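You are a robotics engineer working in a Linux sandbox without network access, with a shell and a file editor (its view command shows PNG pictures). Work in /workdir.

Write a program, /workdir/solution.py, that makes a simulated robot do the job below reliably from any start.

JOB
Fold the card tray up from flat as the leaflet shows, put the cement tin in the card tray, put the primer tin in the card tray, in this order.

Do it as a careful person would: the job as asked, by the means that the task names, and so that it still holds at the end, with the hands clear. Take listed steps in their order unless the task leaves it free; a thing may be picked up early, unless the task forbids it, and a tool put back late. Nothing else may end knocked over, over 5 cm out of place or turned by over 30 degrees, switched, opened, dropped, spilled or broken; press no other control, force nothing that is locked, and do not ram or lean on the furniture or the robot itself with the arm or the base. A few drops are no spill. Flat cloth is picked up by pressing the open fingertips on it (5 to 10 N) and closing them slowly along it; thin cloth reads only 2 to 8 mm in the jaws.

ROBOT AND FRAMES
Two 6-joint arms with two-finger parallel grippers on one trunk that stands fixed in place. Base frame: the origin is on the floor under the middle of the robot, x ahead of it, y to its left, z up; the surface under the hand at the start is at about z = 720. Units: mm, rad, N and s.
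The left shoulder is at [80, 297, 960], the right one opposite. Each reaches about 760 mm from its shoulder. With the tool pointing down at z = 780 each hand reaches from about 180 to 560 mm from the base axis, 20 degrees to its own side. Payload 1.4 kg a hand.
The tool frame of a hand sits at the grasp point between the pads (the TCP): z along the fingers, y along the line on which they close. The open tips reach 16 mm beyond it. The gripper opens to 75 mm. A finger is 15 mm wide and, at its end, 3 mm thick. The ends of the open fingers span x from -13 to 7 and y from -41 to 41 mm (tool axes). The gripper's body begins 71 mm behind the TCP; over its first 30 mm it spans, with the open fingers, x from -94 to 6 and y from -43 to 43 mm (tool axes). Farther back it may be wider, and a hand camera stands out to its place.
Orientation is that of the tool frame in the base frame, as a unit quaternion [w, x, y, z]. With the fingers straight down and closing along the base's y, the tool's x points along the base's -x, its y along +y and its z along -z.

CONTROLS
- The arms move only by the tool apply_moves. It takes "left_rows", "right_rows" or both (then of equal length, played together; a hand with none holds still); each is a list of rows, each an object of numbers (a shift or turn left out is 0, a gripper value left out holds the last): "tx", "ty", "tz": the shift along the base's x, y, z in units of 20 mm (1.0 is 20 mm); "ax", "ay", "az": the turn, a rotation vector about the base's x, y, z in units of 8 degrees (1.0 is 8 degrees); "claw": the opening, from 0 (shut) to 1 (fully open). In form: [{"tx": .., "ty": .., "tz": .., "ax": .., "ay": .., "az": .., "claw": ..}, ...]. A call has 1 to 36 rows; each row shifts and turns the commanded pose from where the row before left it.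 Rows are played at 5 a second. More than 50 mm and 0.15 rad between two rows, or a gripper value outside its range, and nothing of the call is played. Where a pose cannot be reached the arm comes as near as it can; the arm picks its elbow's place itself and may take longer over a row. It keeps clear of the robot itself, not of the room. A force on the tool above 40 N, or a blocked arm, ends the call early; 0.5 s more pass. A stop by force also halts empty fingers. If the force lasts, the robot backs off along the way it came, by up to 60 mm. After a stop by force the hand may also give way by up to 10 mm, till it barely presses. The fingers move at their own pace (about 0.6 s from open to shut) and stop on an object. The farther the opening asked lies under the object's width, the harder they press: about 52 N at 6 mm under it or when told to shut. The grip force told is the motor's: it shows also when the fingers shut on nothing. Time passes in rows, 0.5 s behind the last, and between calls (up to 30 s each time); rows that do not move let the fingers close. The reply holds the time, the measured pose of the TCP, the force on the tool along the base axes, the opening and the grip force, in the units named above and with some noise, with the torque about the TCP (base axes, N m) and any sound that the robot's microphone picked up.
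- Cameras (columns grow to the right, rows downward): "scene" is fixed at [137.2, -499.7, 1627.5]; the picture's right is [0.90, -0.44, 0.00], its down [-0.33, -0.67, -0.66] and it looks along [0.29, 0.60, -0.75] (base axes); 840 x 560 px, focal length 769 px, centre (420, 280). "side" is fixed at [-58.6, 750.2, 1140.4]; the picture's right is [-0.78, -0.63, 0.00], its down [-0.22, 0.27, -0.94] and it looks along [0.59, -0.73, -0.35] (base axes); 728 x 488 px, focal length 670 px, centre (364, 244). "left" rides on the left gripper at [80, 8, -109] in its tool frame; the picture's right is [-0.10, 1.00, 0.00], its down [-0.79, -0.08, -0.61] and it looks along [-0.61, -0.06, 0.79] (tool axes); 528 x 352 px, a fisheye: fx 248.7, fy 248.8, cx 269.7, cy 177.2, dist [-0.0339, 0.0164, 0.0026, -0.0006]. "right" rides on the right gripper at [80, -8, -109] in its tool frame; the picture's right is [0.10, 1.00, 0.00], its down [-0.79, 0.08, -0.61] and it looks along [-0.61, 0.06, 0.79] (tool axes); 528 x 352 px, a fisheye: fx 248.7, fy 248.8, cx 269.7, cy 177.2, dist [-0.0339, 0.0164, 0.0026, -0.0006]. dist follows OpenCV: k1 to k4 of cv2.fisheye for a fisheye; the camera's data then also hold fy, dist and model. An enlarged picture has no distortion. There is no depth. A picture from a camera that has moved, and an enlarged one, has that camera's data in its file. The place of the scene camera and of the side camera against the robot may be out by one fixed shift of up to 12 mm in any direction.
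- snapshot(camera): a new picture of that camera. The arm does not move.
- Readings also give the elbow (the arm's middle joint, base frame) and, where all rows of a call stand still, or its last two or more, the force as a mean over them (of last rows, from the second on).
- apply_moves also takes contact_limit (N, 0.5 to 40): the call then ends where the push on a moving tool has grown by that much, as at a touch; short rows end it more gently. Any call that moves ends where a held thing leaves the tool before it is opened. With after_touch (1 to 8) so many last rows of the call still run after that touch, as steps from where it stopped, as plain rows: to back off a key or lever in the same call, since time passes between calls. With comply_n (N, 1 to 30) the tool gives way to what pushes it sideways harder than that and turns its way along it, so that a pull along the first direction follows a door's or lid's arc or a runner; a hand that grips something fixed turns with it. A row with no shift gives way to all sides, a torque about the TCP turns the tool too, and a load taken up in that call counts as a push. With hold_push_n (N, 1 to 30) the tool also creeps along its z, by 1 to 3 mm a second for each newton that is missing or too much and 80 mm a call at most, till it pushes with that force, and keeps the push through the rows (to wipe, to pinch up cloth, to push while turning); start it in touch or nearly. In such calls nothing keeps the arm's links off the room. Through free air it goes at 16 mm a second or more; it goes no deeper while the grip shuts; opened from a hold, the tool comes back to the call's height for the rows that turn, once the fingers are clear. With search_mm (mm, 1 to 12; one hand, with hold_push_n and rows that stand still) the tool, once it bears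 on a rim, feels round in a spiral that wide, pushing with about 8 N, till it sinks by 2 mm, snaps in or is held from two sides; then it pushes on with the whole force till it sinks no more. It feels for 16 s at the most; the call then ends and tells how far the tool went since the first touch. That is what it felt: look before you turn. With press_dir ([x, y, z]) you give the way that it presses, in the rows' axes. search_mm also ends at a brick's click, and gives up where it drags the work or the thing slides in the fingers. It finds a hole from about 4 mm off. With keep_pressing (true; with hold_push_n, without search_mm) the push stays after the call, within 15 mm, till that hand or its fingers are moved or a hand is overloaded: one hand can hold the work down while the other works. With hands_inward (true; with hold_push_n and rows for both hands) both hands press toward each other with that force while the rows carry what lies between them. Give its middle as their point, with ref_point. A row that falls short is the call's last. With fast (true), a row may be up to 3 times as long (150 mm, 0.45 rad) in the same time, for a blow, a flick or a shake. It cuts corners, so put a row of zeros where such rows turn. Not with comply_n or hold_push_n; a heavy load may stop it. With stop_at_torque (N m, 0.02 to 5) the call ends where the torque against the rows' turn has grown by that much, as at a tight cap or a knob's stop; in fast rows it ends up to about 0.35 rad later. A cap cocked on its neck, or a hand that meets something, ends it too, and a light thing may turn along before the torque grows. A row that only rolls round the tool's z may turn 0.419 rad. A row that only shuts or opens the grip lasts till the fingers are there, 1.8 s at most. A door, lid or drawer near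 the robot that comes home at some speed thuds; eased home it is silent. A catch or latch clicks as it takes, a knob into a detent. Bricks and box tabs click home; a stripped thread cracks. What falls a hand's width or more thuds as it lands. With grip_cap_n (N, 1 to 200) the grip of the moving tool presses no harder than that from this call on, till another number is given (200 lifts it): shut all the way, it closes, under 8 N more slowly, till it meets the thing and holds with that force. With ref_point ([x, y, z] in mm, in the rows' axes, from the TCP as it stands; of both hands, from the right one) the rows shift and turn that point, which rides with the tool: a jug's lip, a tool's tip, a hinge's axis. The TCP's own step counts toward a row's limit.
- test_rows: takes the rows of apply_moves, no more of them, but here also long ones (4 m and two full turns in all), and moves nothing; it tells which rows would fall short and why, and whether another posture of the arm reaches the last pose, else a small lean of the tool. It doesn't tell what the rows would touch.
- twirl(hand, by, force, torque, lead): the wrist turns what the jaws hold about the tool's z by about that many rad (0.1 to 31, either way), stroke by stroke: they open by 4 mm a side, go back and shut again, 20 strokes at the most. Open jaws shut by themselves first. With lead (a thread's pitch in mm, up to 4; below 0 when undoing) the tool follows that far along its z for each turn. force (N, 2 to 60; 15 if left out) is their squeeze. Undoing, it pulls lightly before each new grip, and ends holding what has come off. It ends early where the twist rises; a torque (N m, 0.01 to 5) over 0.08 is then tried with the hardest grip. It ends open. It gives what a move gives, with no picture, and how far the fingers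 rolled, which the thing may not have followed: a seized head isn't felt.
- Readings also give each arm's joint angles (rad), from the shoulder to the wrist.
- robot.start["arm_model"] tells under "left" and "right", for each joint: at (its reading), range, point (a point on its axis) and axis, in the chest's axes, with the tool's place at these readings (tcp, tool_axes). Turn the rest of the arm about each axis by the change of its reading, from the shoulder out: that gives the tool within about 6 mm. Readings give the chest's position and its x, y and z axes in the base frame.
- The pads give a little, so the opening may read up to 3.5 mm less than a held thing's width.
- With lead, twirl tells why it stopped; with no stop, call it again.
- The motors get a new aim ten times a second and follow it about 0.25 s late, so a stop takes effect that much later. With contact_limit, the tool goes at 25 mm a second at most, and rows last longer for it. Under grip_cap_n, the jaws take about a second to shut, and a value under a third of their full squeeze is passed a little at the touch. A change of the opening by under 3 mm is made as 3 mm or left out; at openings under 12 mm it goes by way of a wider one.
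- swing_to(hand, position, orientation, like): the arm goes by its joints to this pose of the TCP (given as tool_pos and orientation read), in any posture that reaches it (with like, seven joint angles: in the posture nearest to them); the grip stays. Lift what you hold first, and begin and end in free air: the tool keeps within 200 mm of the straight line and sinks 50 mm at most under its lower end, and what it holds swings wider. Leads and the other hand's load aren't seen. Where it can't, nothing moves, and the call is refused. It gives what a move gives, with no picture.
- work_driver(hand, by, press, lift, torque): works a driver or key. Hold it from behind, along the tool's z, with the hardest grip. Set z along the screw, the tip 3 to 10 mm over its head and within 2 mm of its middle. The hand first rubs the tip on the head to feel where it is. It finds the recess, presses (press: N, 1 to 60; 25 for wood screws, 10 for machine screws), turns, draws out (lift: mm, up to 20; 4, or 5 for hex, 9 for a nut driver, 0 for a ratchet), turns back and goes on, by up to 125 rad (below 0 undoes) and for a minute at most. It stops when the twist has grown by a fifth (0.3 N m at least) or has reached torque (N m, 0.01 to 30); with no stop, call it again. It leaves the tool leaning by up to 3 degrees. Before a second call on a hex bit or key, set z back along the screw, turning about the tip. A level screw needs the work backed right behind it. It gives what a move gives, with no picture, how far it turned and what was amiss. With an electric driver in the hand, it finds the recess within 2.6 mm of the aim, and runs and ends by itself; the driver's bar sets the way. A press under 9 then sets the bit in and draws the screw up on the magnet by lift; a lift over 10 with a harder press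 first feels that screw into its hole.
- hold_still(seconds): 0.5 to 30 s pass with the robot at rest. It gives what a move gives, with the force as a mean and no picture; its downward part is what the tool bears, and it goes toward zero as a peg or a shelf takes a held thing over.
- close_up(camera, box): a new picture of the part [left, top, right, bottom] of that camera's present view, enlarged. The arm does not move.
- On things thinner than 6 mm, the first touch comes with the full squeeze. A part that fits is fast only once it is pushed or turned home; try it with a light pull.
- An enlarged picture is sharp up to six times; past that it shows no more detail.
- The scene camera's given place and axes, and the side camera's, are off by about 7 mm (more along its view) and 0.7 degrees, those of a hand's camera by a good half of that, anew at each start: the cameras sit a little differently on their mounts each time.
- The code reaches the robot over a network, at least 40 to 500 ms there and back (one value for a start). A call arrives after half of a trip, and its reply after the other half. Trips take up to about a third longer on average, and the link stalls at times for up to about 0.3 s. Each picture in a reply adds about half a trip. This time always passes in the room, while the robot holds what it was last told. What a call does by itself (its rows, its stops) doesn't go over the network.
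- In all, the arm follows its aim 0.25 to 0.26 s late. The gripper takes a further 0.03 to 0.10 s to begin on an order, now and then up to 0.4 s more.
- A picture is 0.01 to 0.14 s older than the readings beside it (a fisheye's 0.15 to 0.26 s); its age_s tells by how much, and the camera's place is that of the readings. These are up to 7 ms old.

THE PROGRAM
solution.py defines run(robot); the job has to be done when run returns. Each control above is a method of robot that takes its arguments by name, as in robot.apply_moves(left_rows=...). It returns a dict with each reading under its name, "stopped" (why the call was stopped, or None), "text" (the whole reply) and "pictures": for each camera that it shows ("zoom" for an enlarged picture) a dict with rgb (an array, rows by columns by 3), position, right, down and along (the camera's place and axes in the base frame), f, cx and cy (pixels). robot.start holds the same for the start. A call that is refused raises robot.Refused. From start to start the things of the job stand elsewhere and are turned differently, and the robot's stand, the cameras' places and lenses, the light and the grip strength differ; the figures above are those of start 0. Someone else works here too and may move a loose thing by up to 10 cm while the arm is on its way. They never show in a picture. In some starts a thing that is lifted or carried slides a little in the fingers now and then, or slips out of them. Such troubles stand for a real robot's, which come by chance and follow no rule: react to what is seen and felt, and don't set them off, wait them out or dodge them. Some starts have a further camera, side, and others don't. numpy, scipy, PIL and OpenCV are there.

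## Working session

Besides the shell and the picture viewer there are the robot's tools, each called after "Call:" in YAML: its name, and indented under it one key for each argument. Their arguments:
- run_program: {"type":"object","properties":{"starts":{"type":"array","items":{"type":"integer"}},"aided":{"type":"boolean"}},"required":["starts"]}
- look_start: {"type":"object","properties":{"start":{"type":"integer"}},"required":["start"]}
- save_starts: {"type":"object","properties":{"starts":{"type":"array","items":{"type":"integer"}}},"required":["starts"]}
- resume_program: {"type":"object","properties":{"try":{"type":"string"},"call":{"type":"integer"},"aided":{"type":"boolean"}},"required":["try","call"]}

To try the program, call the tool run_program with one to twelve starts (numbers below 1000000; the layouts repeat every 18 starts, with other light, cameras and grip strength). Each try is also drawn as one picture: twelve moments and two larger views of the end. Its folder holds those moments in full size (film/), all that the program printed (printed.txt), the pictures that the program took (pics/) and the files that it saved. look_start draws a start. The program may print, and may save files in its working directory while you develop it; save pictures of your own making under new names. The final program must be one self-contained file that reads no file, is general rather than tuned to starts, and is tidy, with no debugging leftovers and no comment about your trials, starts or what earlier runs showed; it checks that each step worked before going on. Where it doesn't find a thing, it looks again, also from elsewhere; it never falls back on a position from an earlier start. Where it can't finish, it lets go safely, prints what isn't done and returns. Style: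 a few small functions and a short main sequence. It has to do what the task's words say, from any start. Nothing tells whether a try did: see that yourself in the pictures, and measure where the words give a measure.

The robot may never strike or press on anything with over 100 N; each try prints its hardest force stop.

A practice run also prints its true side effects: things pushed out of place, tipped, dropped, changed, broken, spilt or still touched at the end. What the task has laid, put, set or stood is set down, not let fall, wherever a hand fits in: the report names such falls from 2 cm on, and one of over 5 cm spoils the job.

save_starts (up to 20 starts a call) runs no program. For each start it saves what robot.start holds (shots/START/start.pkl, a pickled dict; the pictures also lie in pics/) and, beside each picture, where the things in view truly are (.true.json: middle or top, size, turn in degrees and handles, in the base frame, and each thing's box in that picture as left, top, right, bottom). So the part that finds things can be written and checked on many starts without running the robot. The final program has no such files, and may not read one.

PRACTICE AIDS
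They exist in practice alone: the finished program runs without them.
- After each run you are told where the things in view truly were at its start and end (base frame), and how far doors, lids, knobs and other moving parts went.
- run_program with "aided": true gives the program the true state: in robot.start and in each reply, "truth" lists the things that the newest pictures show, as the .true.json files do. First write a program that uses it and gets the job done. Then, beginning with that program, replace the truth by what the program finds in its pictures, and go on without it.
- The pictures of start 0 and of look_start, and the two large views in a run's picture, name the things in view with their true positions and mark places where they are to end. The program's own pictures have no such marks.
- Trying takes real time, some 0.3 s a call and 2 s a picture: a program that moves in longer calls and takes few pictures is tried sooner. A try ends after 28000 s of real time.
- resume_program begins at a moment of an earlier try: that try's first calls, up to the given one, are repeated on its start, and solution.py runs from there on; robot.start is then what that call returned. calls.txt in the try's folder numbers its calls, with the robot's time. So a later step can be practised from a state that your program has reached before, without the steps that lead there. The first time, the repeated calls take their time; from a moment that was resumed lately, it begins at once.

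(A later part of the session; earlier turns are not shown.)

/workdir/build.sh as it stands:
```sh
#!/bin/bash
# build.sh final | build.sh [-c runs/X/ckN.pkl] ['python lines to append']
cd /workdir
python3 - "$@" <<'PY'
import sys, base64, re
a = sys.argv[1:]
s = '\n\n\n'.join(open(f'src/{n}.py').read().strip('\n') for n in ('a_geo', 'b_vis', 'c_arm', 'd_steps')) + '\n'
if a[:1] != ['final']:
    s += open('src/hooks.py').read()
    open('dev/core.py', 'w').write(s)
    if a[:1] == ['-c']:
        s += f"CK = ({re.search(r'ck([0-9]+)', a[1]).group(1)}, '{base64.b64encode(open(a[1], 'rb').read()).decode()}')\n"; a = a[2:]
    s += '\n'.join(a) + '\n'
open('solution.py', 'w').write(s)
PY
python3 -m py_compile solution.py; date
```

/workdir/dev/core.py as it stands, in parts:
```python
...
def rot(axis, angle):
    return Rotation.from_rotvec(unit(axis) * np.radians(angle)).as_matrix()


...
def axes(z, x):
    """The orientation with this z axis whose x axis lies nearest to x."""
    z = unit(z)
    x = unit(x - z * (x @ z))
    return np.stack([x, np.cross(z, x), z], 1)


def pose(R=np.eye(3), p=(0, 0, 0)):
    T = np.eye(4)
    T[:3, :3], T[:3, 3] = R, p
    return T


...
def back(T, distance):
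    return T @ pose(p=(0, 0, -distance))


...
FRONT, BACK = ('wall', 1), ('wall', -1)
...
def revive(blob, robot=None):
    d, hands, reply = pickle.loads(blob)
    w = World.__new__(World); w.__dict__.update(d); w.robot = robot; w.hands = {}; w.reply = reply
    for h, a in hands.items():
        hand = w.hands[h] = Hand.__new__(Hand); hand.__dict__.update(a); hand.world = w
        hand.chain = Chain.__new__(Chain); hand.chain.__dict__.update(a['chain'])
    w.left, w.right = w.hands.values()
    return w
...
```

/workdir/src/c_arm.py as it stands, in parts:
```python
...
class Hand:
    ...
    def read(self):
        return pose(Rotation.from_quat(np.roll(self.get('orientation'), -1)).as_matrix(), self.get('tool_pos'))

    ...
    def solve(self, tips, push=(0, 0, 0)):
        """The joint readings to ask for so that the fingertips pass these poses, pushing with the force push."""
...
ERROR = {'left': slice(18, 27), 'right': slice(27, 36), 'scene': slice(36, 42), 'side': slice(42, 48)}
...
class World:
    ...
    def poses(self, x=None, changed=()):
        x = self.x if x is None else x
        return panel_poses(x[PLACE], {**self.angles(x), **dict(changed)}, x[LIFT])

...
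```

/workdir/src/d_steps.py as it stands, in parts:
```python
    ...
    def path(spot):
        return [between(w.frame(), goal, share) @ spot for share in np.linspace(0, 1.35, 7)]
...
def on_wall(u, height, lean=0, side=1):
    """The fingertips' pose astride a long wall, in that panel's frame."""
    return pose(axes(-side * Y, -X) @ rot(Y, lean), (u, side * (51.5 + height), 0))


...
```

```bash
cd /workdir && cat src/b_vis.py src/hooks.py; cat dev/wl.sh dev/offl.py dev/m.py
```

```text
# ---------------------------------------------------------------- pictures

class View:
    """A picture, balanced to the counter's white, with its lens and its pose T in the base frame."""

    def __init__(self, picture):
        self.lens = picture
        frame = np.stack([picture[key] for key in ('right', 'down', 'along')], 1)
        self.given = self.T = pose(Rotation.from_matrix(frame).as_matrix(), picture['position'])
        rgb = cv2.GaussianBlur(picture['rgb'].astype(np.float32), (0, 0), 0.7)
        grey = rgb.min(2)
        rgb *= 200 / np.median(rgb[grey >= np.percentile(grey, 80)], axis=0)
        self.red, self.green, self.blue = r, g, b = cv2.split(rgb)
        self.light = rgb.max(2)
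        self.chroma = np.minimum(r, g * 1.15) - b
        self.yellow = self.chroma / (self.light + 12)
        closed = cv2.morphologyEx(self.light, cv2.MORPH_CLOSE, np.ones((7, 7)))
        self.flutes = cv2.GaussianBlur((closed - self.light) / (closed + 1), (0, 0), 1.5)
        # 1 on card, -1 on anything else that is bright, 0 in the dark, where a hand may hide the card
        self.card = np.where(self.yellow > 0.42, 1, np.where(self.light > 100, -1, 0)).astype(np.float32)

    def pixels(self, points, T=None):
        T, lens = self.T if T is None else T, self.lens
        x, y, z = np.moveaxis((np.asarray(points, float) - T[:3, 3]) @ T[:3, :3], -1, 0)
        if lens.get('model') == 'fisheye':
            radius = np.hypot(x, y) + 1e-9
            angle = np.minimum(np.arctan2(radius, z), 2.0)
            s = angle * np.polyval([*lens['dist'][::-1], 1], angle ** 2) / radius
            return np.stack([lens['cx'] + lens['f'] * x * s, lens['cy'] + lens['fy'] * y * s], -1)
        s = lens['f'] / np.maximum(z, 1e-3)
        return np.stack([lens['cx'] + x * s, lens['cy'] + y * s], -1) - 0.5

    def normals(self, points, tangent, outward):
        """Where edges lie in the picture, and their outward normals there."""
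        uv = self.pixels(points)
        normal = unit(self.pixels(points + tangent) - uv)[:, ::-1] * (1, -1)
        return uv, normal * np.sign(((self.pixels(points + outward) - uv) * normal).sum(1))[:, None]

    def silhouette(self, poses):
        return fill(self.light.shape, [self.pixels(line) for line in outlines(poses)])


def sample(image, uv, outside=0.0):
    grid = np.clip(uv, -9, 9999).astype(np.float32).reshape(-1, uv.shape[-2], 2)
    return cv2.remap(image, grid, None, cv2.INTER_LINEAR, borderValue=outside).reshape(uv.shape[:-1])


def fill(shape, polygons):
    mask = np.zeros(shape, np.uint8)
    for polygon in polygons:
        cv2.fillPoly(mask, [np.round(np.clip(polygon, -9999, 9999)).astype(np.int32)], 1)
    return mask


def table_grid(x0, x1, y0, y1, step, z):
    x, y = np.meshgrid(np.arange(x0, x1, step), np.arange(y0, y1, step))
    return np.stack([x, y, np.full(x.shape, z)], -1)


def steepest_fall(image, uv, normal, reach):
    """Along each normal, the place where the image falls most steeply, and the size of that fall."""
    steps = np.arange(-reach - 1.5, reach + 1.6, 0.5)
    line = sample(image, uv[:, None] + normal[:, None] * steps[:, None], np.nan)
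    fall, steps = np.nan_to_num(line[:, :-4] - line[:, 4:]), steps[2:-2]
    best = (fall * np.exp(-0.5 * (steps / (reach + 1)) ** 2))[:, 1:-1].argmax(1) + 1
    a, b, c = (fall[np.arange(len(uv)), best + k] for k in (-1, 0, 1))
    offset = steps[best] + 0.5 * np.clip(0.5 * (a - c) / np.minimum(a - 2 * b + c, -1e-6), -1, 1)
    return uv + normal * offset[:, None], b


def rim_matches(view, poses, reach):
    """For each panel: visible points of its outline, the edges that the picture shows for them, their normals."""
    eye, matches = view.T[:3, 3], []
    for name, (spot, tangent, outward, cut) in RIMS.items():
        T = poses[name]
        R, sight = T[:3, :3], (eye - apply(T, spot)) @ T[:3, :3]
        far, sight = np.linalg.norm(sight, axis=1), unit(sight)
        facing, pixel = (sight * outward).sum(1), far / view.lens['f']
        side = np.where(cut[:, None], Z * np.sign(sight[:, 2:]), unit(outward - sight * facing[:, None]))
        local, cut_width = spot + side * CARD / 2, np.maximum(CARD * facing / pixel, 0) * cut
        points, outward = apply(T, local), outward @ R.T
        ok = (np.abs(sight[:, 2]) > 0.15) & ((points - eye) @ view.T[:3, 2] > 0.3 * far)
        ok &= nearest_panel(eye, points, poses, name) > 1 - 1.5 / far
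        beside = points + outward * np.maximum(2.5 * pixel, 3)[:, None]
        ok &= (cut_width > 1.5) | np.isinf(nearest_panel(eye, beside, poses, name))
        if ok.any():
            uv, normal = view.normals(points[ok], tangent[ok] @ R.T, outward[ok])
            edge, fall = steepest_fall(view.chroma, uv, normal, reach)
            within, beyond = edge - 2.5 * normal, edge + normal * (cut_width[ok, None] + 3.5)
            good = (sample(view.yellow, within) > 0.38) & (fall > 0.2 * sample(view.chroma, within))
            good &= sample(view.light, beyond) > 0.45 * sample(view.light, within)
            matches.append((name, local[ok][good], edge[good], normal[good]))
    return matches


def agreement(view, poses):
    """How well the picture bears out the card's outline, from -1 to 1."""
    mask = view.silhouette(poses)
    wide, narrow = np.ones((21, 21)), np.ones((5, 5))
    inside = cv2.erode(mask, narrow) > cv2.erode(mask, wide)
    outside = cv2.dilate(mask, wide) > cv2.dilate(mask, narrow)
    votes = np.r_[view.card[inside], -view.card[outside]]
    return votes.sum() / (np.abs(votes).sum() + 100)


def flute_score(view, poses, name):
    """How much of a panel's upper cut edge falls on the dark flutes that show in cut corrugated card."""
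    spot, _, outward, cut = RIMS[name]
    points = apply(poses[name], spot)
    sight = unit(view.T[:3, 3] - points)
    points = points[cut & ((sight * (outward @ poses[name][:3, :3].T)).sum(1) > 0.3)]
    return sample(view.flutes, view.pixels(np.r_[points, [view.T[:3, 3] - view.T[:3, 2]]])).sum()


def search_card(views, place, angles, turns, step=5.0):
    """The rough place (x, y, turn) at which the card, folded by these angles, best covers what looks like card."""
    grid, half, best = table_grid(100, 900, -400, 850, step, TABLE), int(260 / step), (-np.inf,)
    seen = [sample(view.card, view.pixels(grid)) for view in views]
    for turn in turns:
        lines, score = list(outlines(panel_poses((*place[:2], turn), angles))), 0
        for view, card in zip(views, seen):
            eye = view.T[:3, 3]
            cast = [eye + (line - eye) * (eye[2] - TABLE) / (eye[2] - line[:, 2:]) for line in lines]
            shape = fill((2 * half + 1,) * 2, [(line[:, :2] - place[:2]) / step + half for line in cast])
            kernel = 2 * shape.astype(np.float32) - cv2.dilate(shape, np.ones((7, 7)))
            score = score + cv2.filter2D(card, -1, kernel / np.abs(kernel).sum(), borderType=cv2.BORDER_CONSTANT)
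        _, top, _, (i, j) = cv2.minMaxLoc(score)
        best = max(best, (top, *grid[j, i, :2], turn))
    return np.array(best[1:])


def find_counter_edge(view, near):
    """The x of the counter's front edge before the place near, and the edge's contrast."""
    grid, best = table_grid(-300, -60, -180, 181, 1.0, 0)[::10], (-np.inf, 0)
    for turn in np.arange(-8, 8.1, 0.25):
        points = apply(on_table(*near[:2], turn), grid)
        light = np.log(sample(view.light, view.pixels(points), np.nan) + 10)
        rise = np.nan_to_num(light[:, 6:] - light[:, :-6]) + np.nan_to_num(light[:, 4:-2] - light[:, 2:-4])
        score = np.percentile(rise, 35, axis=0)
        best = max(best, (score.max(), points[len(points) // 2, score.argmax() + 3, 0]))
    return best[1], best[0]


def finger_outline(opening):
    """Points, tangents and outward directions of the open fingers' silhouette, in tool axes."""
    y = opening / 2 + 0.57
    parts = [((6.1, y + 2.9, 13), (6.1, y + 5.0, 0), 6, Y), ((6.1, y + 5.0, 0), (6.1, y + 8.3, -15), 6, Y),
             ((6.1, y + 8.3, -15), (6.1, y + 19.1, -40), 8, Y), ((-9.5, y, 13), (-33, y, -20), 14, -Y),
             ((6.1, y + 0.9, 15.3), (6.1, y + 1.9, 15.3), 4, Z)]
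    rows = [np.array([a + np.subtract(b, a) * (k + 0.5) / count, unit(np.subtract(b, a)), outward]) * (1, side, 1)
            for side in (1, -1) for a, b, count, outward in parts for k in range(count)]
    return np.array(rows).transpose(1, 0, 2)


def fit_mount(view, tool, opening):
    """A hand camera's true pose in tool axes, from where it sees the open fingers."""
    mount, x = np.linalg.inv(tool) @ view.T, np.zeros(6)
    points, tangent, outward = finger_outline(opening)
    prior = np.diag(np.array([3, 3, 4.5, 0.2, 0.2, 0.2]) ** -2.0)
    for reach in (14, 10, 6, 3, 2):
        view.T = mount @ nudge(x)
        uv, normal = view.normals(points, tangent, outward)
        edge, fall = steepest_fall(-view.light, uv, normal, reach)
        for _ in range(3):
            misses = np.array([((view.pixels(points, mount @ nudge(x + d)) - edge) * normal).sum(1)[fall > 15]
                               for d in 0.01 * np.eye(7, 6, -1)])
            H, g = robust_terms(misses[0], (misses[1:] - misses[0]).T / 0.01, reach / 3)
            x -= np.linalg.solve(H + prior, g + prior @ x)
    return mount @ nudge(x)


def robust_terms(miss, jacobian, scale):
    """The Gauss-Newton matrix and gradient, with little weight on misses well over scale."""
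    weight = 1 / (1 + (miss / scale) ** 2) / max(scale, 1.2) ** 2
    return jacobian.T @ (jacobian * weight[:, None]), jacobian.T @ (weight * miss)


def label_colour(view, tin):
    """From 0 to 1: how much each pixel looks like this tin's label, green for cement and blue for primer."""
    lead = view.green - np.maximum(view.red, view.blue) if tin == 'cement' else view.blue - np.maximum(view.red, view.green)
    return np.clip(lead / (view.light + 10) * (8 if tin == 'cement' else 5) - 0.4, 0, 1)


def tin_scores(view, colour, feet):
    """For a tin standing at each of these places: the colour on its label, less that right around the label."""
    toward = unit((view.T[:3, 3] - feet) * (1, 1, 0))[..., None, :]

    def mean_at(spots):
        radius, angle, height = np.array(spots, float).T[:, :, None]
        offset = radius * (toward * np.cos(np.radians(angle)) + np.cross(Z, toward) * np.sin(np.radians(angle)))
        return sample(colour, view.pixels(feet[..., None, :] + offset + height * Z)).mean(-1)
    label = [(26, angle, height) for angle in (-72, -45, -15, 15, 45, 72) for height in (6, 16, 26, 47)]
    around = [(30, angle, height) for angle in (-85, 85) for height in (6, 20, 34, 47)]
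    around += [(radius, angle, height) for angle in (-50, -15, 15, 50) for radius, height in ((27, 0), (25, 55))]
    return mean_at(label) - mean_at(around + [(0, 0, 70)] * 4)


def find_tin(view, tin, area, floor):
    """The foot of the tin that stands at the height floor within area (x0, x1, y0, y1), and a score up to 1."""
    colour = label_colour(view, tin)
    for step in (5.0, 1.0):
        feet = table_grid(*area, step, floor).reshape(-1, 3)
        scores = tin_scores(view, colour, feet)
        foot = feet[scores > scores.max() - 0.03]
        foot = foot[np.linalg.norm(foot - feet[scores.argmax()], axis=1) < 10].mean(0)
        area = around(foot, 10)
    return foot, scores.max()


def around(point, half):
    return point[0] - half, point[0] + half, point[1] - half, point[1] + half




# ================================================================ DEV HOOKS (not in the final program)
import pickle, base64, time, traceback
np.set_printoptions(precision=1, suppress=True, linewidth=200)
_call, _look, _attempt, _view = World.call, World.look, attempt, World.view
def log(*a):
    with open('log.txt', 'a') as f: print(*a, file=f)
def short(n): return n[0][0] + ''.join('+' if k > 0 else '-' for k in n[1:])
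def est(w): return f"{w.x[:3]} " + ' '.join(f"{short(n)}={w.angle(n):.0f}" for n in HINGES if abs(w.angle(n)) > 2)
def true(w):
    T = getattr(w, 'truth', {}); t = T.get('card tray', {})
    s = ' '.join(''.join(a[0] for a in n.split()[2:]) + '=%d' % t['now'] for n, t in sorted(T.items()) if 'now' in t and abs(t['now']) > 3)
    return f"{np.array(t.get('centre', [0])).astype(int)} {t.get('yaw')} t{t.get('tilt')} {s}" if T else ''
def state(w):
    d = {k: v for k, v in w.__dict__.items() if k not in ('robot', 'reply', 'hands', 'left', 'right', 'last')}
    hands = {h: {k: (v.__dict__ if k == 'chain' else v) for k, v in a.__dict__.items() if k != 'world'} for h, a in w.hands.items()}
    return pickle.dumps((d, hands, {k: v for k, v in w.reply.items() if k not in ('pictures', 'text', 'truth')}))
def revive(blob, robot=None):
    d, hands, reply = pickle.loads(blob)
    w = World.__new__(World); w.__dict__.update(d); w.robot = robot; w.hands = {}; w.reply = reply
    for h, a in hands.items():
        hand = w.hands[h] = Hand.__new__(Hand); hand.__dict__.update(a); hand.world = w
        hand.chain = Chain.__new__(Chain); hand.chain.__dict__.update(a['chain'])
    w.left, w.right = w.hands.values()
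    return w
def call(w, control, **arguments):
    reply = _call(w, control, **arguments)
    w.n = getattr(w, 'n', 0) + 1
    if reply.get('truth'): w.truth = {**getattr(w, 'truth', {}), **{t['name']: t for t in reply['truth']}}
    for h in w.hands:
        if h + '_rows' in arguments:
            rows = arguments[h + '_rows']; t = np.linalg.inv(w.frame()) @ w.hands[h].tip()
            log(w.n, f"{reply['time']:.0f}s", h[0], len(rows), [round(r['claw'] * 75) for r in rows if 'claw' in r] or '', '->', t[:3, 3].round(), (t[:3, 2] * 57.3).round(), 'F', np.round(reply[h + '_wrist_force']), 'o', reply[h + '_opening'], (reply['stopped'] or '')[:70])
    for l in reply['text'].split('\n'):
        if control == 'apply_moves' and not l.startswith(('stops so', 'time', 'left_', 'right_', 'chest', 'left joints', 'right joints', 'truth', 'stopped')): log('   NOTE', l[:200])
    if control == 'apply_moves' and WATCH and getattr(w, 'step', '') in WATCH:
        r = w.robot.test_rows(left_rows=[{}]); w.n += 1
        if r.get('truth'): w.truth = {t['name']: t for t in r['truth']}; log('      true', true(w))
    return reply
def view(w, name):
    v = w.last = _view(w, name)
    pic = dict(v.lens); pic['rgb'] = cv2.imencode('.png', pic['rgb'])[1]
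    pickle.dump((name, pic, state(w)), open(f'v{w.n:03d}.pkl', 'wb'))
    return v
def draw(v, poses, scale=2):
    im = cv2.resize(v.lens['rgb'][..., ::-1], None, fx=scale, fy=scale, interpolation=cv2.INTER_CUBIC)
    for line in outlines(poses):
        cv2.polylines(im, [np.round((np.clip(v.pixels(line), -3000, 3000) + 0.5) * scale - 0.5).astype(np.int32)], True, (255, 0, 255), 1)
    return im
def look(w, name, reaches=NEAR, measure=()):
    before = w.x.copy(); t = time.process_time()
    try:
        v = _look(w, name, reaches, measure); tag = ''
        return v
    except Trouble:
        tag = 'FAILED'; raise
    finally:
        v = w.last; cv2.imwrite(f'v{w.n:03d}.jpg', draw(v, w.poses()))
        log(w.n, 'LOOK', name[0], tag, f'agree {agreement(v, w.poses()):.2f} cpu {time.process_time() - t:.1f}', est(w), '| true', true(w))
def attempt(w, step, *arguments):
    w.step = step.__name__; log('=====', step.__name__, arguments)
    if ONCE:
        try: step(w, *arguments); ok = True
        except Trouble as t: print(t); ok = False
    else: ok = _attempt(w, step, *arguments)
    print(step.__name__, *arguments[:2], 'ok' if ok else 'FAILED', f"call {w.n} {w.reply['time']:.0f}s", *([true(w)] if VERBOSE else []))
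    return ok
_stand_clear = stand_clear
def stand_clear(w):
    log('   stand clear', traceback.format_exc().strip().split('\n')[-1]); _stand_clear(w)
World.call, World.look, World.view = call, look, view
CK, LAST, WATCH, VERBOSE, ONCE = None, 99, (), False, False
def run(robot):
    w, first = (revive(base64.b64decode(CK[1]), robot), CK[0]) if CK else (World(robot), 0)
    w.reply = robot.start
    for index, step in list(enumerate(STEPS))[first:LAST + 1]:
        if not attempt(w, *step): return
        open(f'ck{index + 1}.pkl', 'wb').write(state(w))
    if LAST > 20: stand_clear(w)
#!/bin/bash
# compact view of a WATCH log: wl.sh run from to
awk '/^      true/{sub(/^ +true /,""); printf "   || %s\n", $0; next} {if (NR>1 && !t) printf ""; printf "%s", (/LOOK|NOTE|====/ ? substr($0,1,100) "\n" : substr($0,1,75))}' /workdir/runs/$1/log.txt | sed -n "$2,$3p" | sed -E 's/ +/ /g; s/\. / /g; s/\.\]/]/g'
import sys, glob, pickle
sys.path.insert(0, '/workdir/dev')
from core import *
import core
def load(f):
    name, pic, blob = pickle.load(open(f, 'rb'))
    pic['rgb'] = cv2.imdecode(pic['rgb'], -1)
    w = revive(blob)
    def view(name):
        v = w.last = View(pic); v.T = w.camera(name, v, w.x); return v
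    w.view = view
    return name, w
def true_angles(w):
    T = getattr(w, 'truth', {}); out = {}
    if 'card tray' not in T: return out
    c = np.array(T['card tray']['centre']); R = w.frame()[:3, :3]
    for n, t in T.items():
        if 'now' not in t: continue
        sg = 1 if np.cos(np.radians(T['card tray']['yaw'] - w.x[2])) < 0 else -1
        sg *= SIGN.get(w.layout, 1) if hasattr(w, 'layout') else 1
        e = sg * (1 if 'left' in n else -1); s = sg * (1 if 'front' in n else -1)
        k = ('ear', e, s) if 'ear' in n else ('outer', e) if 'outer' in n else ('top', e) if 'top' in n else ('inner', e) if 'inner' in n else ('wall', s)
        out[k] = t['now']
    return out
SIGN = {}
def look0(w, *a, **k): return core._look(w, *a, **k)
#!/usr/bin/env python3
"""montage: m.py out cols width files..."""
import sys
from PIL import Image, ImageDraw
out, cols, w = sys.argv[1], int(sys.argv[2]), int(sys.argv[3]); fs = sys.argv[4:]
h = w * 2 // 3
im = Image.new('RGB', (w * cols, h * ((len(fs) + cols - 1) // cols)))
for i, f in enumerate(fs):
    a = Image.open(f).convert('RGB'); s = min(w / a.width, h / a.height)
    a = a.resize((int(a.width * s), int(a.height * s)), Image.LANCZOS)
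    ImageDraw.Draw(a).text((3, 3), f.split('/')[-1][:-4], fill=(255, 0, 255))
    im.paste(a, ((i % cols) * w, (i // cols) * h))
im.save(out)
```

View /workdir/start0/pics/000_scene.png

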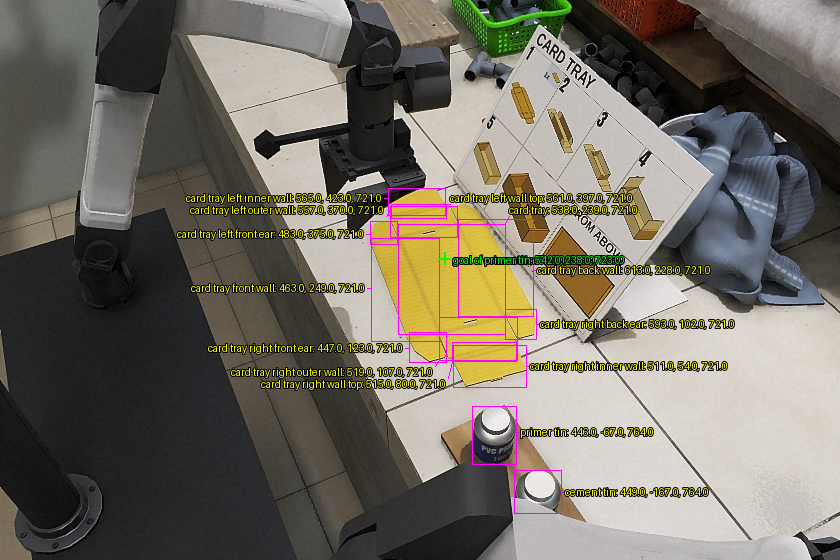

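```bash
cd /workdir && ls runs | tail -8; ls runs/048_start17 | head -40; tail -3 runs/048_start17/calls.txt | cut -c1-200; ./build.sh -c runs/048_start17/ck10.pkl 'ONCE=True; VERBOSE=True'
```

```text
043_start9
044_start17
045_start17
046_start0
046_start17
046_start6
047_start0
048_start17
calls.txt
ck10.pkl
film
film.png
log.txt
pics
printed.txt
solution.py
v347.jpg
v347.pkl
v350.jpg
v350.pkl
v353.jpg
v353.pkl
v392.jpg
v392.pkl
v397.jpg
v397.pkl
v450.jpg
v450.pkl
448 689.2 s apply_moves
449 689.3 s test_rows
450 689.4 s snapshot
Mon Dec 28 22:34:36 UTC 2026
```

Call:
resume_program:
  try: "048_start17"
  call: 450
  aided: true

```text
start 17: the program ran to its end; ended at 689 s after 0 calls; force stops 0; side effects: none; picture: runs/049_start17/film.png
truly, at the start (base frame, mm): card tray middle [421.0, 262.0, 721.0], turned -91.0 degrees; cement tin middle [475.0, -132.0, 764.0], turned 69.0 degrees; card tray inside top [425.0, 262.0, 723.0], turned -91.0 degrees; primer tin middle [382.0, -96.0, 764.0], turned 69.0 degrees; blue t-shirt middle [463.0, -406.0, 765.0], its own corners (two of the hem, then the upper outer ends) [[563.0, -450.0, 722.0], [530.0, -431.0, 721.0], [560.0, -366.0, 750.0], [560.0, -381.0, 724.0]], the middle of its top edge [405.0, -384.0, 798.0], 12% lying open; card tray front wall middle [345.0, 263.0, 721.0], turned to -0.0 degrees (shut 90.0, open 0.0); card tray right front ear middle [345.0, 136.0, 721.0], turned to 0.0 degrees (shut 90.0, open 0.0); card tray right outer wall middle [419.0, 129.0, 721.0], turned to 0.0 degrees (shut 90.0, open 0.0); card tray right wall top middle [418.0, 102.0, 721.0], turned to -0.0 degrees (shut 90.0, open 0.0); card tray left front ear middle [349.0, 390.0, 721.0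], turned to 0.0 degrees (shut 90.0, open 0.0); card tray right inner wall middle [418.0, 75.0, 721.0], turned to -0.0 degrees (shut 90.0, open 0.0); card tray back wall middle [497.0, 260.0, 721.0], turned to -0.0 degrees (shut 90.0, open 0.0); card tray right back ear middle [493.0, 133.0, 721.0], turned to 0.0 degrees (shut 90.0, open 0.0); card tray left outer wall middle [423.0, 394.0, 721.0], turned to 0.0 degrees (shut 90.0, open 0.0); card tray left wall top middle [424.0, 421.0, 721.0], turned to -0.0 degrees (shut 90.0, open 0.0); card tray left back ear middle [497.0, 387.0, 721.0], turned to 0.0 degrees (shut 90.0, open 0.0)
truly, at the end (base frame, mm): card tray middle [390.0, 261.0, 721.0], turned -68.0 degrees; cement tin middle [475.0, -132.0, 764.0], turned 69.0 degrees; card tray inside top [394.0, 263.0, 723.0], turned -68.0 degrees; primer tin middle [382.0, -96.0, 764.0], turned 69.0 degrees; card tray left wall top middle [351.0, 359.0, 769.0], turned to 91.9 degrees (shut 90.0, open 0.0); card tray left outer wall middle [349.0, 362.0, 746.0], turned to 89.4 degrees (shut 90.0, open 0.0); card tray left inner wall middle [352.0, 355.0, 746.0], turned to 87.2 degrees (shut 90.0, open 0.0); card tray left front ear middle [323.0, 348.0, 744.0], turned to 89.4 degrees (shut 90.0, open 0.0); card tray left back ear middle [378.0, 370.0, 744.0], turned to 89.4 degrees (shut 90.0, open 0.0); card tray front wall middle [342.0, 242.0, 746.0], turned to 89.8 degrees (shut 90.0, open 0.0); card tray back wall middle [438.0, 281.0, 746.0], turned to 89.1 degrees (shut 90.0, open 0.0); card tray right wall top middle [430.0, 164.0, 769.0], turned to 91.9 degrees (shut 90.0, open 0.0); card tray right inner wall middle [428.0, 167.0, 746.0], turned to 87.2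 degrees (shut 90.0, open 0.0); card tray right outer wall middle [431.0, 161.0, 746.0], turned to 89.4 degrees (shut 90.0, open 0.0); tin board middle [429.0, -114.0, 724.0], turned 69.0 degrees; leaflet middle [631.0, 233.0, 853.0], turned -92.0 degrees
truly, parts that move: card tray front wall turns from 90 (shut) to 0 (open) degrees: -0 at the start, -0 to 90.6 on the way, 89.8 at the end; card tray right front ear turns from 90 (shut) to 0 (open) degrees: 0 at the start, 0 to 0 on the way, 0 at the end; card tray right outer wall turns from 90 (shut) to 0 (open) degrees: 0 at the start, 0 to 90.5 on the way, 89.4 at the end; card tray right wall top turns from 90 (shut) to 0 (open) degrees: -0 at the start, -0 to 93.1 on the way, 91.9 at the end; card tray left front ear turns from 90 (shut) to 0 (open) degrees: 0 at the start, 0 to 90.2 on the way, 89.4 at the end; card tray right inner wall turns from 90 (shut) to 0 (open) degrees: -0 at the start, -0 to 88.5 on the way, 87.2 at the end; card tray back wall turns from 90 (shut) to 0 (open) degrees: -0 at the start, -0 to 89.9 on the way, 89.1 at the end; card tray right back ear turns from 90 (shut) to 0 (open) degrees: 0 at the start, 0 to 0 on the way, 0 at the end
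the left hand cannot reach [348. 247. 803.]
put_tin cement 35 FAILED call 450 689s [390 261 721] -68.0 t0 bw=89 fw=89 lbe=89 lfe=89 liw=87 low=89 lwt=91 rbe=89 rfe=89 riw=87 row=89 rwt=91
```

```bash
cd /workdir && cat > dev/t_reach.py <<'E'
import sys; sys.path.insert(0,'dev')
from offl import *
w = revive(open('runs/048_start17/ck10.pkl','rb').read())
print(w.left.chain.limits, w.left.chain.at, w.x[ERROR['left']], w.edge)
print(w.right.chain.limits, w.right.chain.at, w.x[ERROR['right']])
w.x[ERROR['left']]=0
def marg(h, tips):
    try: q=np.array(h.solve(tips))
    except Trouble: return None
    m=np.minimum(q-h.chain.limits[:,0], h.chain.limits[:,1]-q).min(0)
    return np.degrees(m)
for x,y in ((395,195),(395,270),(415,270),(395,380),(450,270)):
    s=''
    for turn in range(70,135,8):
        w.x[:3]=x,y,turn
        for nm,g,ang in (('a',on_wall(0,17),89),):
            T=w.poses(changed={FRONT:ang})[FRONT]@g
            m=marg(w.left,[back(T,65),T])
            s+=f' {turn}:'+('--' if m is None else f'J{m.argmin()+1}/{m.min():.0f}')
    print(x,y,s)
E
python3 dev/t_reach.py
```

```text
[[-2.6  3. ]
 [-1.5  2.1]
 [ 0.   3.1]
 [-1.5  1.5]
 [ 0.   3.1]
 [-2.1  2.1]] [0.2 0.2 1.8 1.2 1.6 0.2] [ 0.2 -0.2  1.3 -2.8 -0.3 -1.5 -0.1  6.   3.8] 251.950185517685
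[[-2.6  3. ]
 [-1.5  2.1]
 [ 0.   3.1]
 [-1.5  1.5]
 [ 0.   3.1]
 [-2.1  2.1]] [-0.4  0.5  1.5  1.2  1.6 -0.4] [-0.3 -0.1 -0.7  0.7 -0.4  0.5  4.7  3.2 -7.8]
395 195  70:J6/39 78:J6/30 86:J6/21 94:J6/11 102:-- 110:-- 118:-- 126:-- 134:--
395 270  70:J3/47 78:J6/45 86:J6/36 94:J6/26 102:J6/16 110:J6/6 118:-- 126:-- 134:--
415 270  70:J4/48 78:J6/45 86:J6/35 94:J6/26 102:J6/16 110:J6/6 118:-- 126:-- 134:--
395 380  70:J4/47 78:J4/48 86:J4/49 94:J6/47 102:J6/38 110:J6/29 118:J6/19 126:J6/9 134:--
450 270  70:J4/45 78:J6/44 86:J6/35 94:J6/26 102:J6/16 110:J6/7 118:-- 126:-- 134:--
```

```bash
cd /workdir && cat > dev/t_reach.py <<'E'
import sys; sys.path.insert(0,'dev')
from offl import *
w = revive(open('runs/048_start17/ck10.pkl','rb').read())
w.x[ERROR['left']]=0; w.x[ERROR['right']]=0
def marg(h, tips):
    try: q=np.array(h.solve(tips))
    except Trouble: return '  -- '
    m=np.degrees(np.minimum(q-h.chain.limits[:,0], h.chain.limits[:,1]-q).min(0))
    return f'J{m.argmin()+1}/{m.min():02.0f}'
for end in (-1,1):
  for side in (-1,1):
    ear, wall = ('ear', end, side), ('wall', side)
    grip = pose(axes(-side * Y, -side * end * X) @ rot(Y, 0 if side > 0 else -20), (end * (136 if side > 0 else 141), side * 68.5, 0))
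    print('ear',end,side, list(range(60,125,8)))
    for x,y in [(x,y) for x in (395,435) for y in ((330,380,430) if end<0 else (200,250,300))]:
        s=[]
        for turn in range(60,125,8):
            w.x[:3]=x,y,turn
            lean=65 if side>0 else 86
            T=[w.poses(changed={wall: lean+(88-lean)*min(1,a/40), ear:a})[ear]@grip for a in np.linspace(0,158,9)]
            s.append(marg(w.left,[back(T[0],65)]+T))
        print(x,y,*s)
E
python3 dev/t_reach.py
```

```text
ear -1 -1 [60, 68, 76, 84, 92, 100, 108, 116, 124]
395 330 J6/25 J6/23 J6/17 J6/11 J6/05   --    --    --    -- 
395 380 J6/17 J6/25 J6/24 J6/17 J6/11 J6/05   --    --    -- 
395 430 J6/08 J6/16 J6/25 J6/25 J6/18 J6/12 J6/06   --    -- 
435 330 J6/25 J6/26 J6/19 J6/13 J6/06   --    --    --    -- 
435 380 J6/17 J6/25 J6/26 J6/19 J6/13 J6/06   --    --    -- 
435 430 J6/09 J6/18 J6/26 J6/26 J6/19 J6/13 J4/03   --    -- 
ear -1 1 [60, 68, 76, 84, 92, 100, 108, 116, 124]
395 330   --  J3/06 J3/12 J3/20 J3/28 J3/37 J6/30 J6/21 J6/13
395 380   --  J3/02 J3/07 J3/13 J3/21 J3/29 J3/38 J6/30 J6/22
395 430   --    --  J3/05 J3/09 J3/16 J3/23 J3/31 J6/39 J6/30
435 330 J3/08 J3/13 J3/19 J3/26 J3/35 J6/38 J6/30 J6/22 J6/14
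435 380   --  J3/10 J3/14 J3/21 J3/28 J3/37 J6/38 J6/30 J6/21
435 430   --    --  J3/13 J3/17 J3/24 J3/32 J3/40 J6/37 J6/29
ear 1 -1 [60, 68, 76, 84, 92, 100, 108, 116, 124]
395 200   --    --  J6/05 J6/11 J6/17 J6/24 J6/26 J6/17 J6/09
395 250   --    --    --  J6/04 J6/10 J6/16 J6/23 J6/26 J6/18
395 300   --    --    --    --  J6/04 J6/10 J6/16 J6/22 J6/27
435 200   --    --  J6/06 J6/12 J6/18 J6/25 J6/26 J6/18 J6/10
435 250   --    --    --  J6/06 J6/12 J6/18 J6/25 J6/26 J6/18
435 300   --    --    --    --  J6/06 J6/12 J6/18 J6/25 J6/25
ear 1 1 [60, 68, 76, 84, 92, 100, 108, 116, 124]
395 200 J6/29 J6/38 J3/31 J3/22 J3/15 J3/08 J3/04   --    -- 
395 250 J6/21 J6/29 J6/38 J3/29 J3/21 J3/13 J3/07 J3/02   -- 
395 300 J6/12 J6/20 J6/29 J6/37 J3/29 J3/21 J3/13 J3/07   -- 
435 200 J6/28 J6/37 J3/39 J3/30 J3/22 J3/16 J3/11   --    -- 
435 250 J6/21 J6/29 J6/37 J3/36 J3/28 J3/20 J3/14 J3/09   -- 
435 300 J6/13 J6/21 J6/29 J6/38 J3/35 J3/27 J3/19 J3/13 J3/08
```

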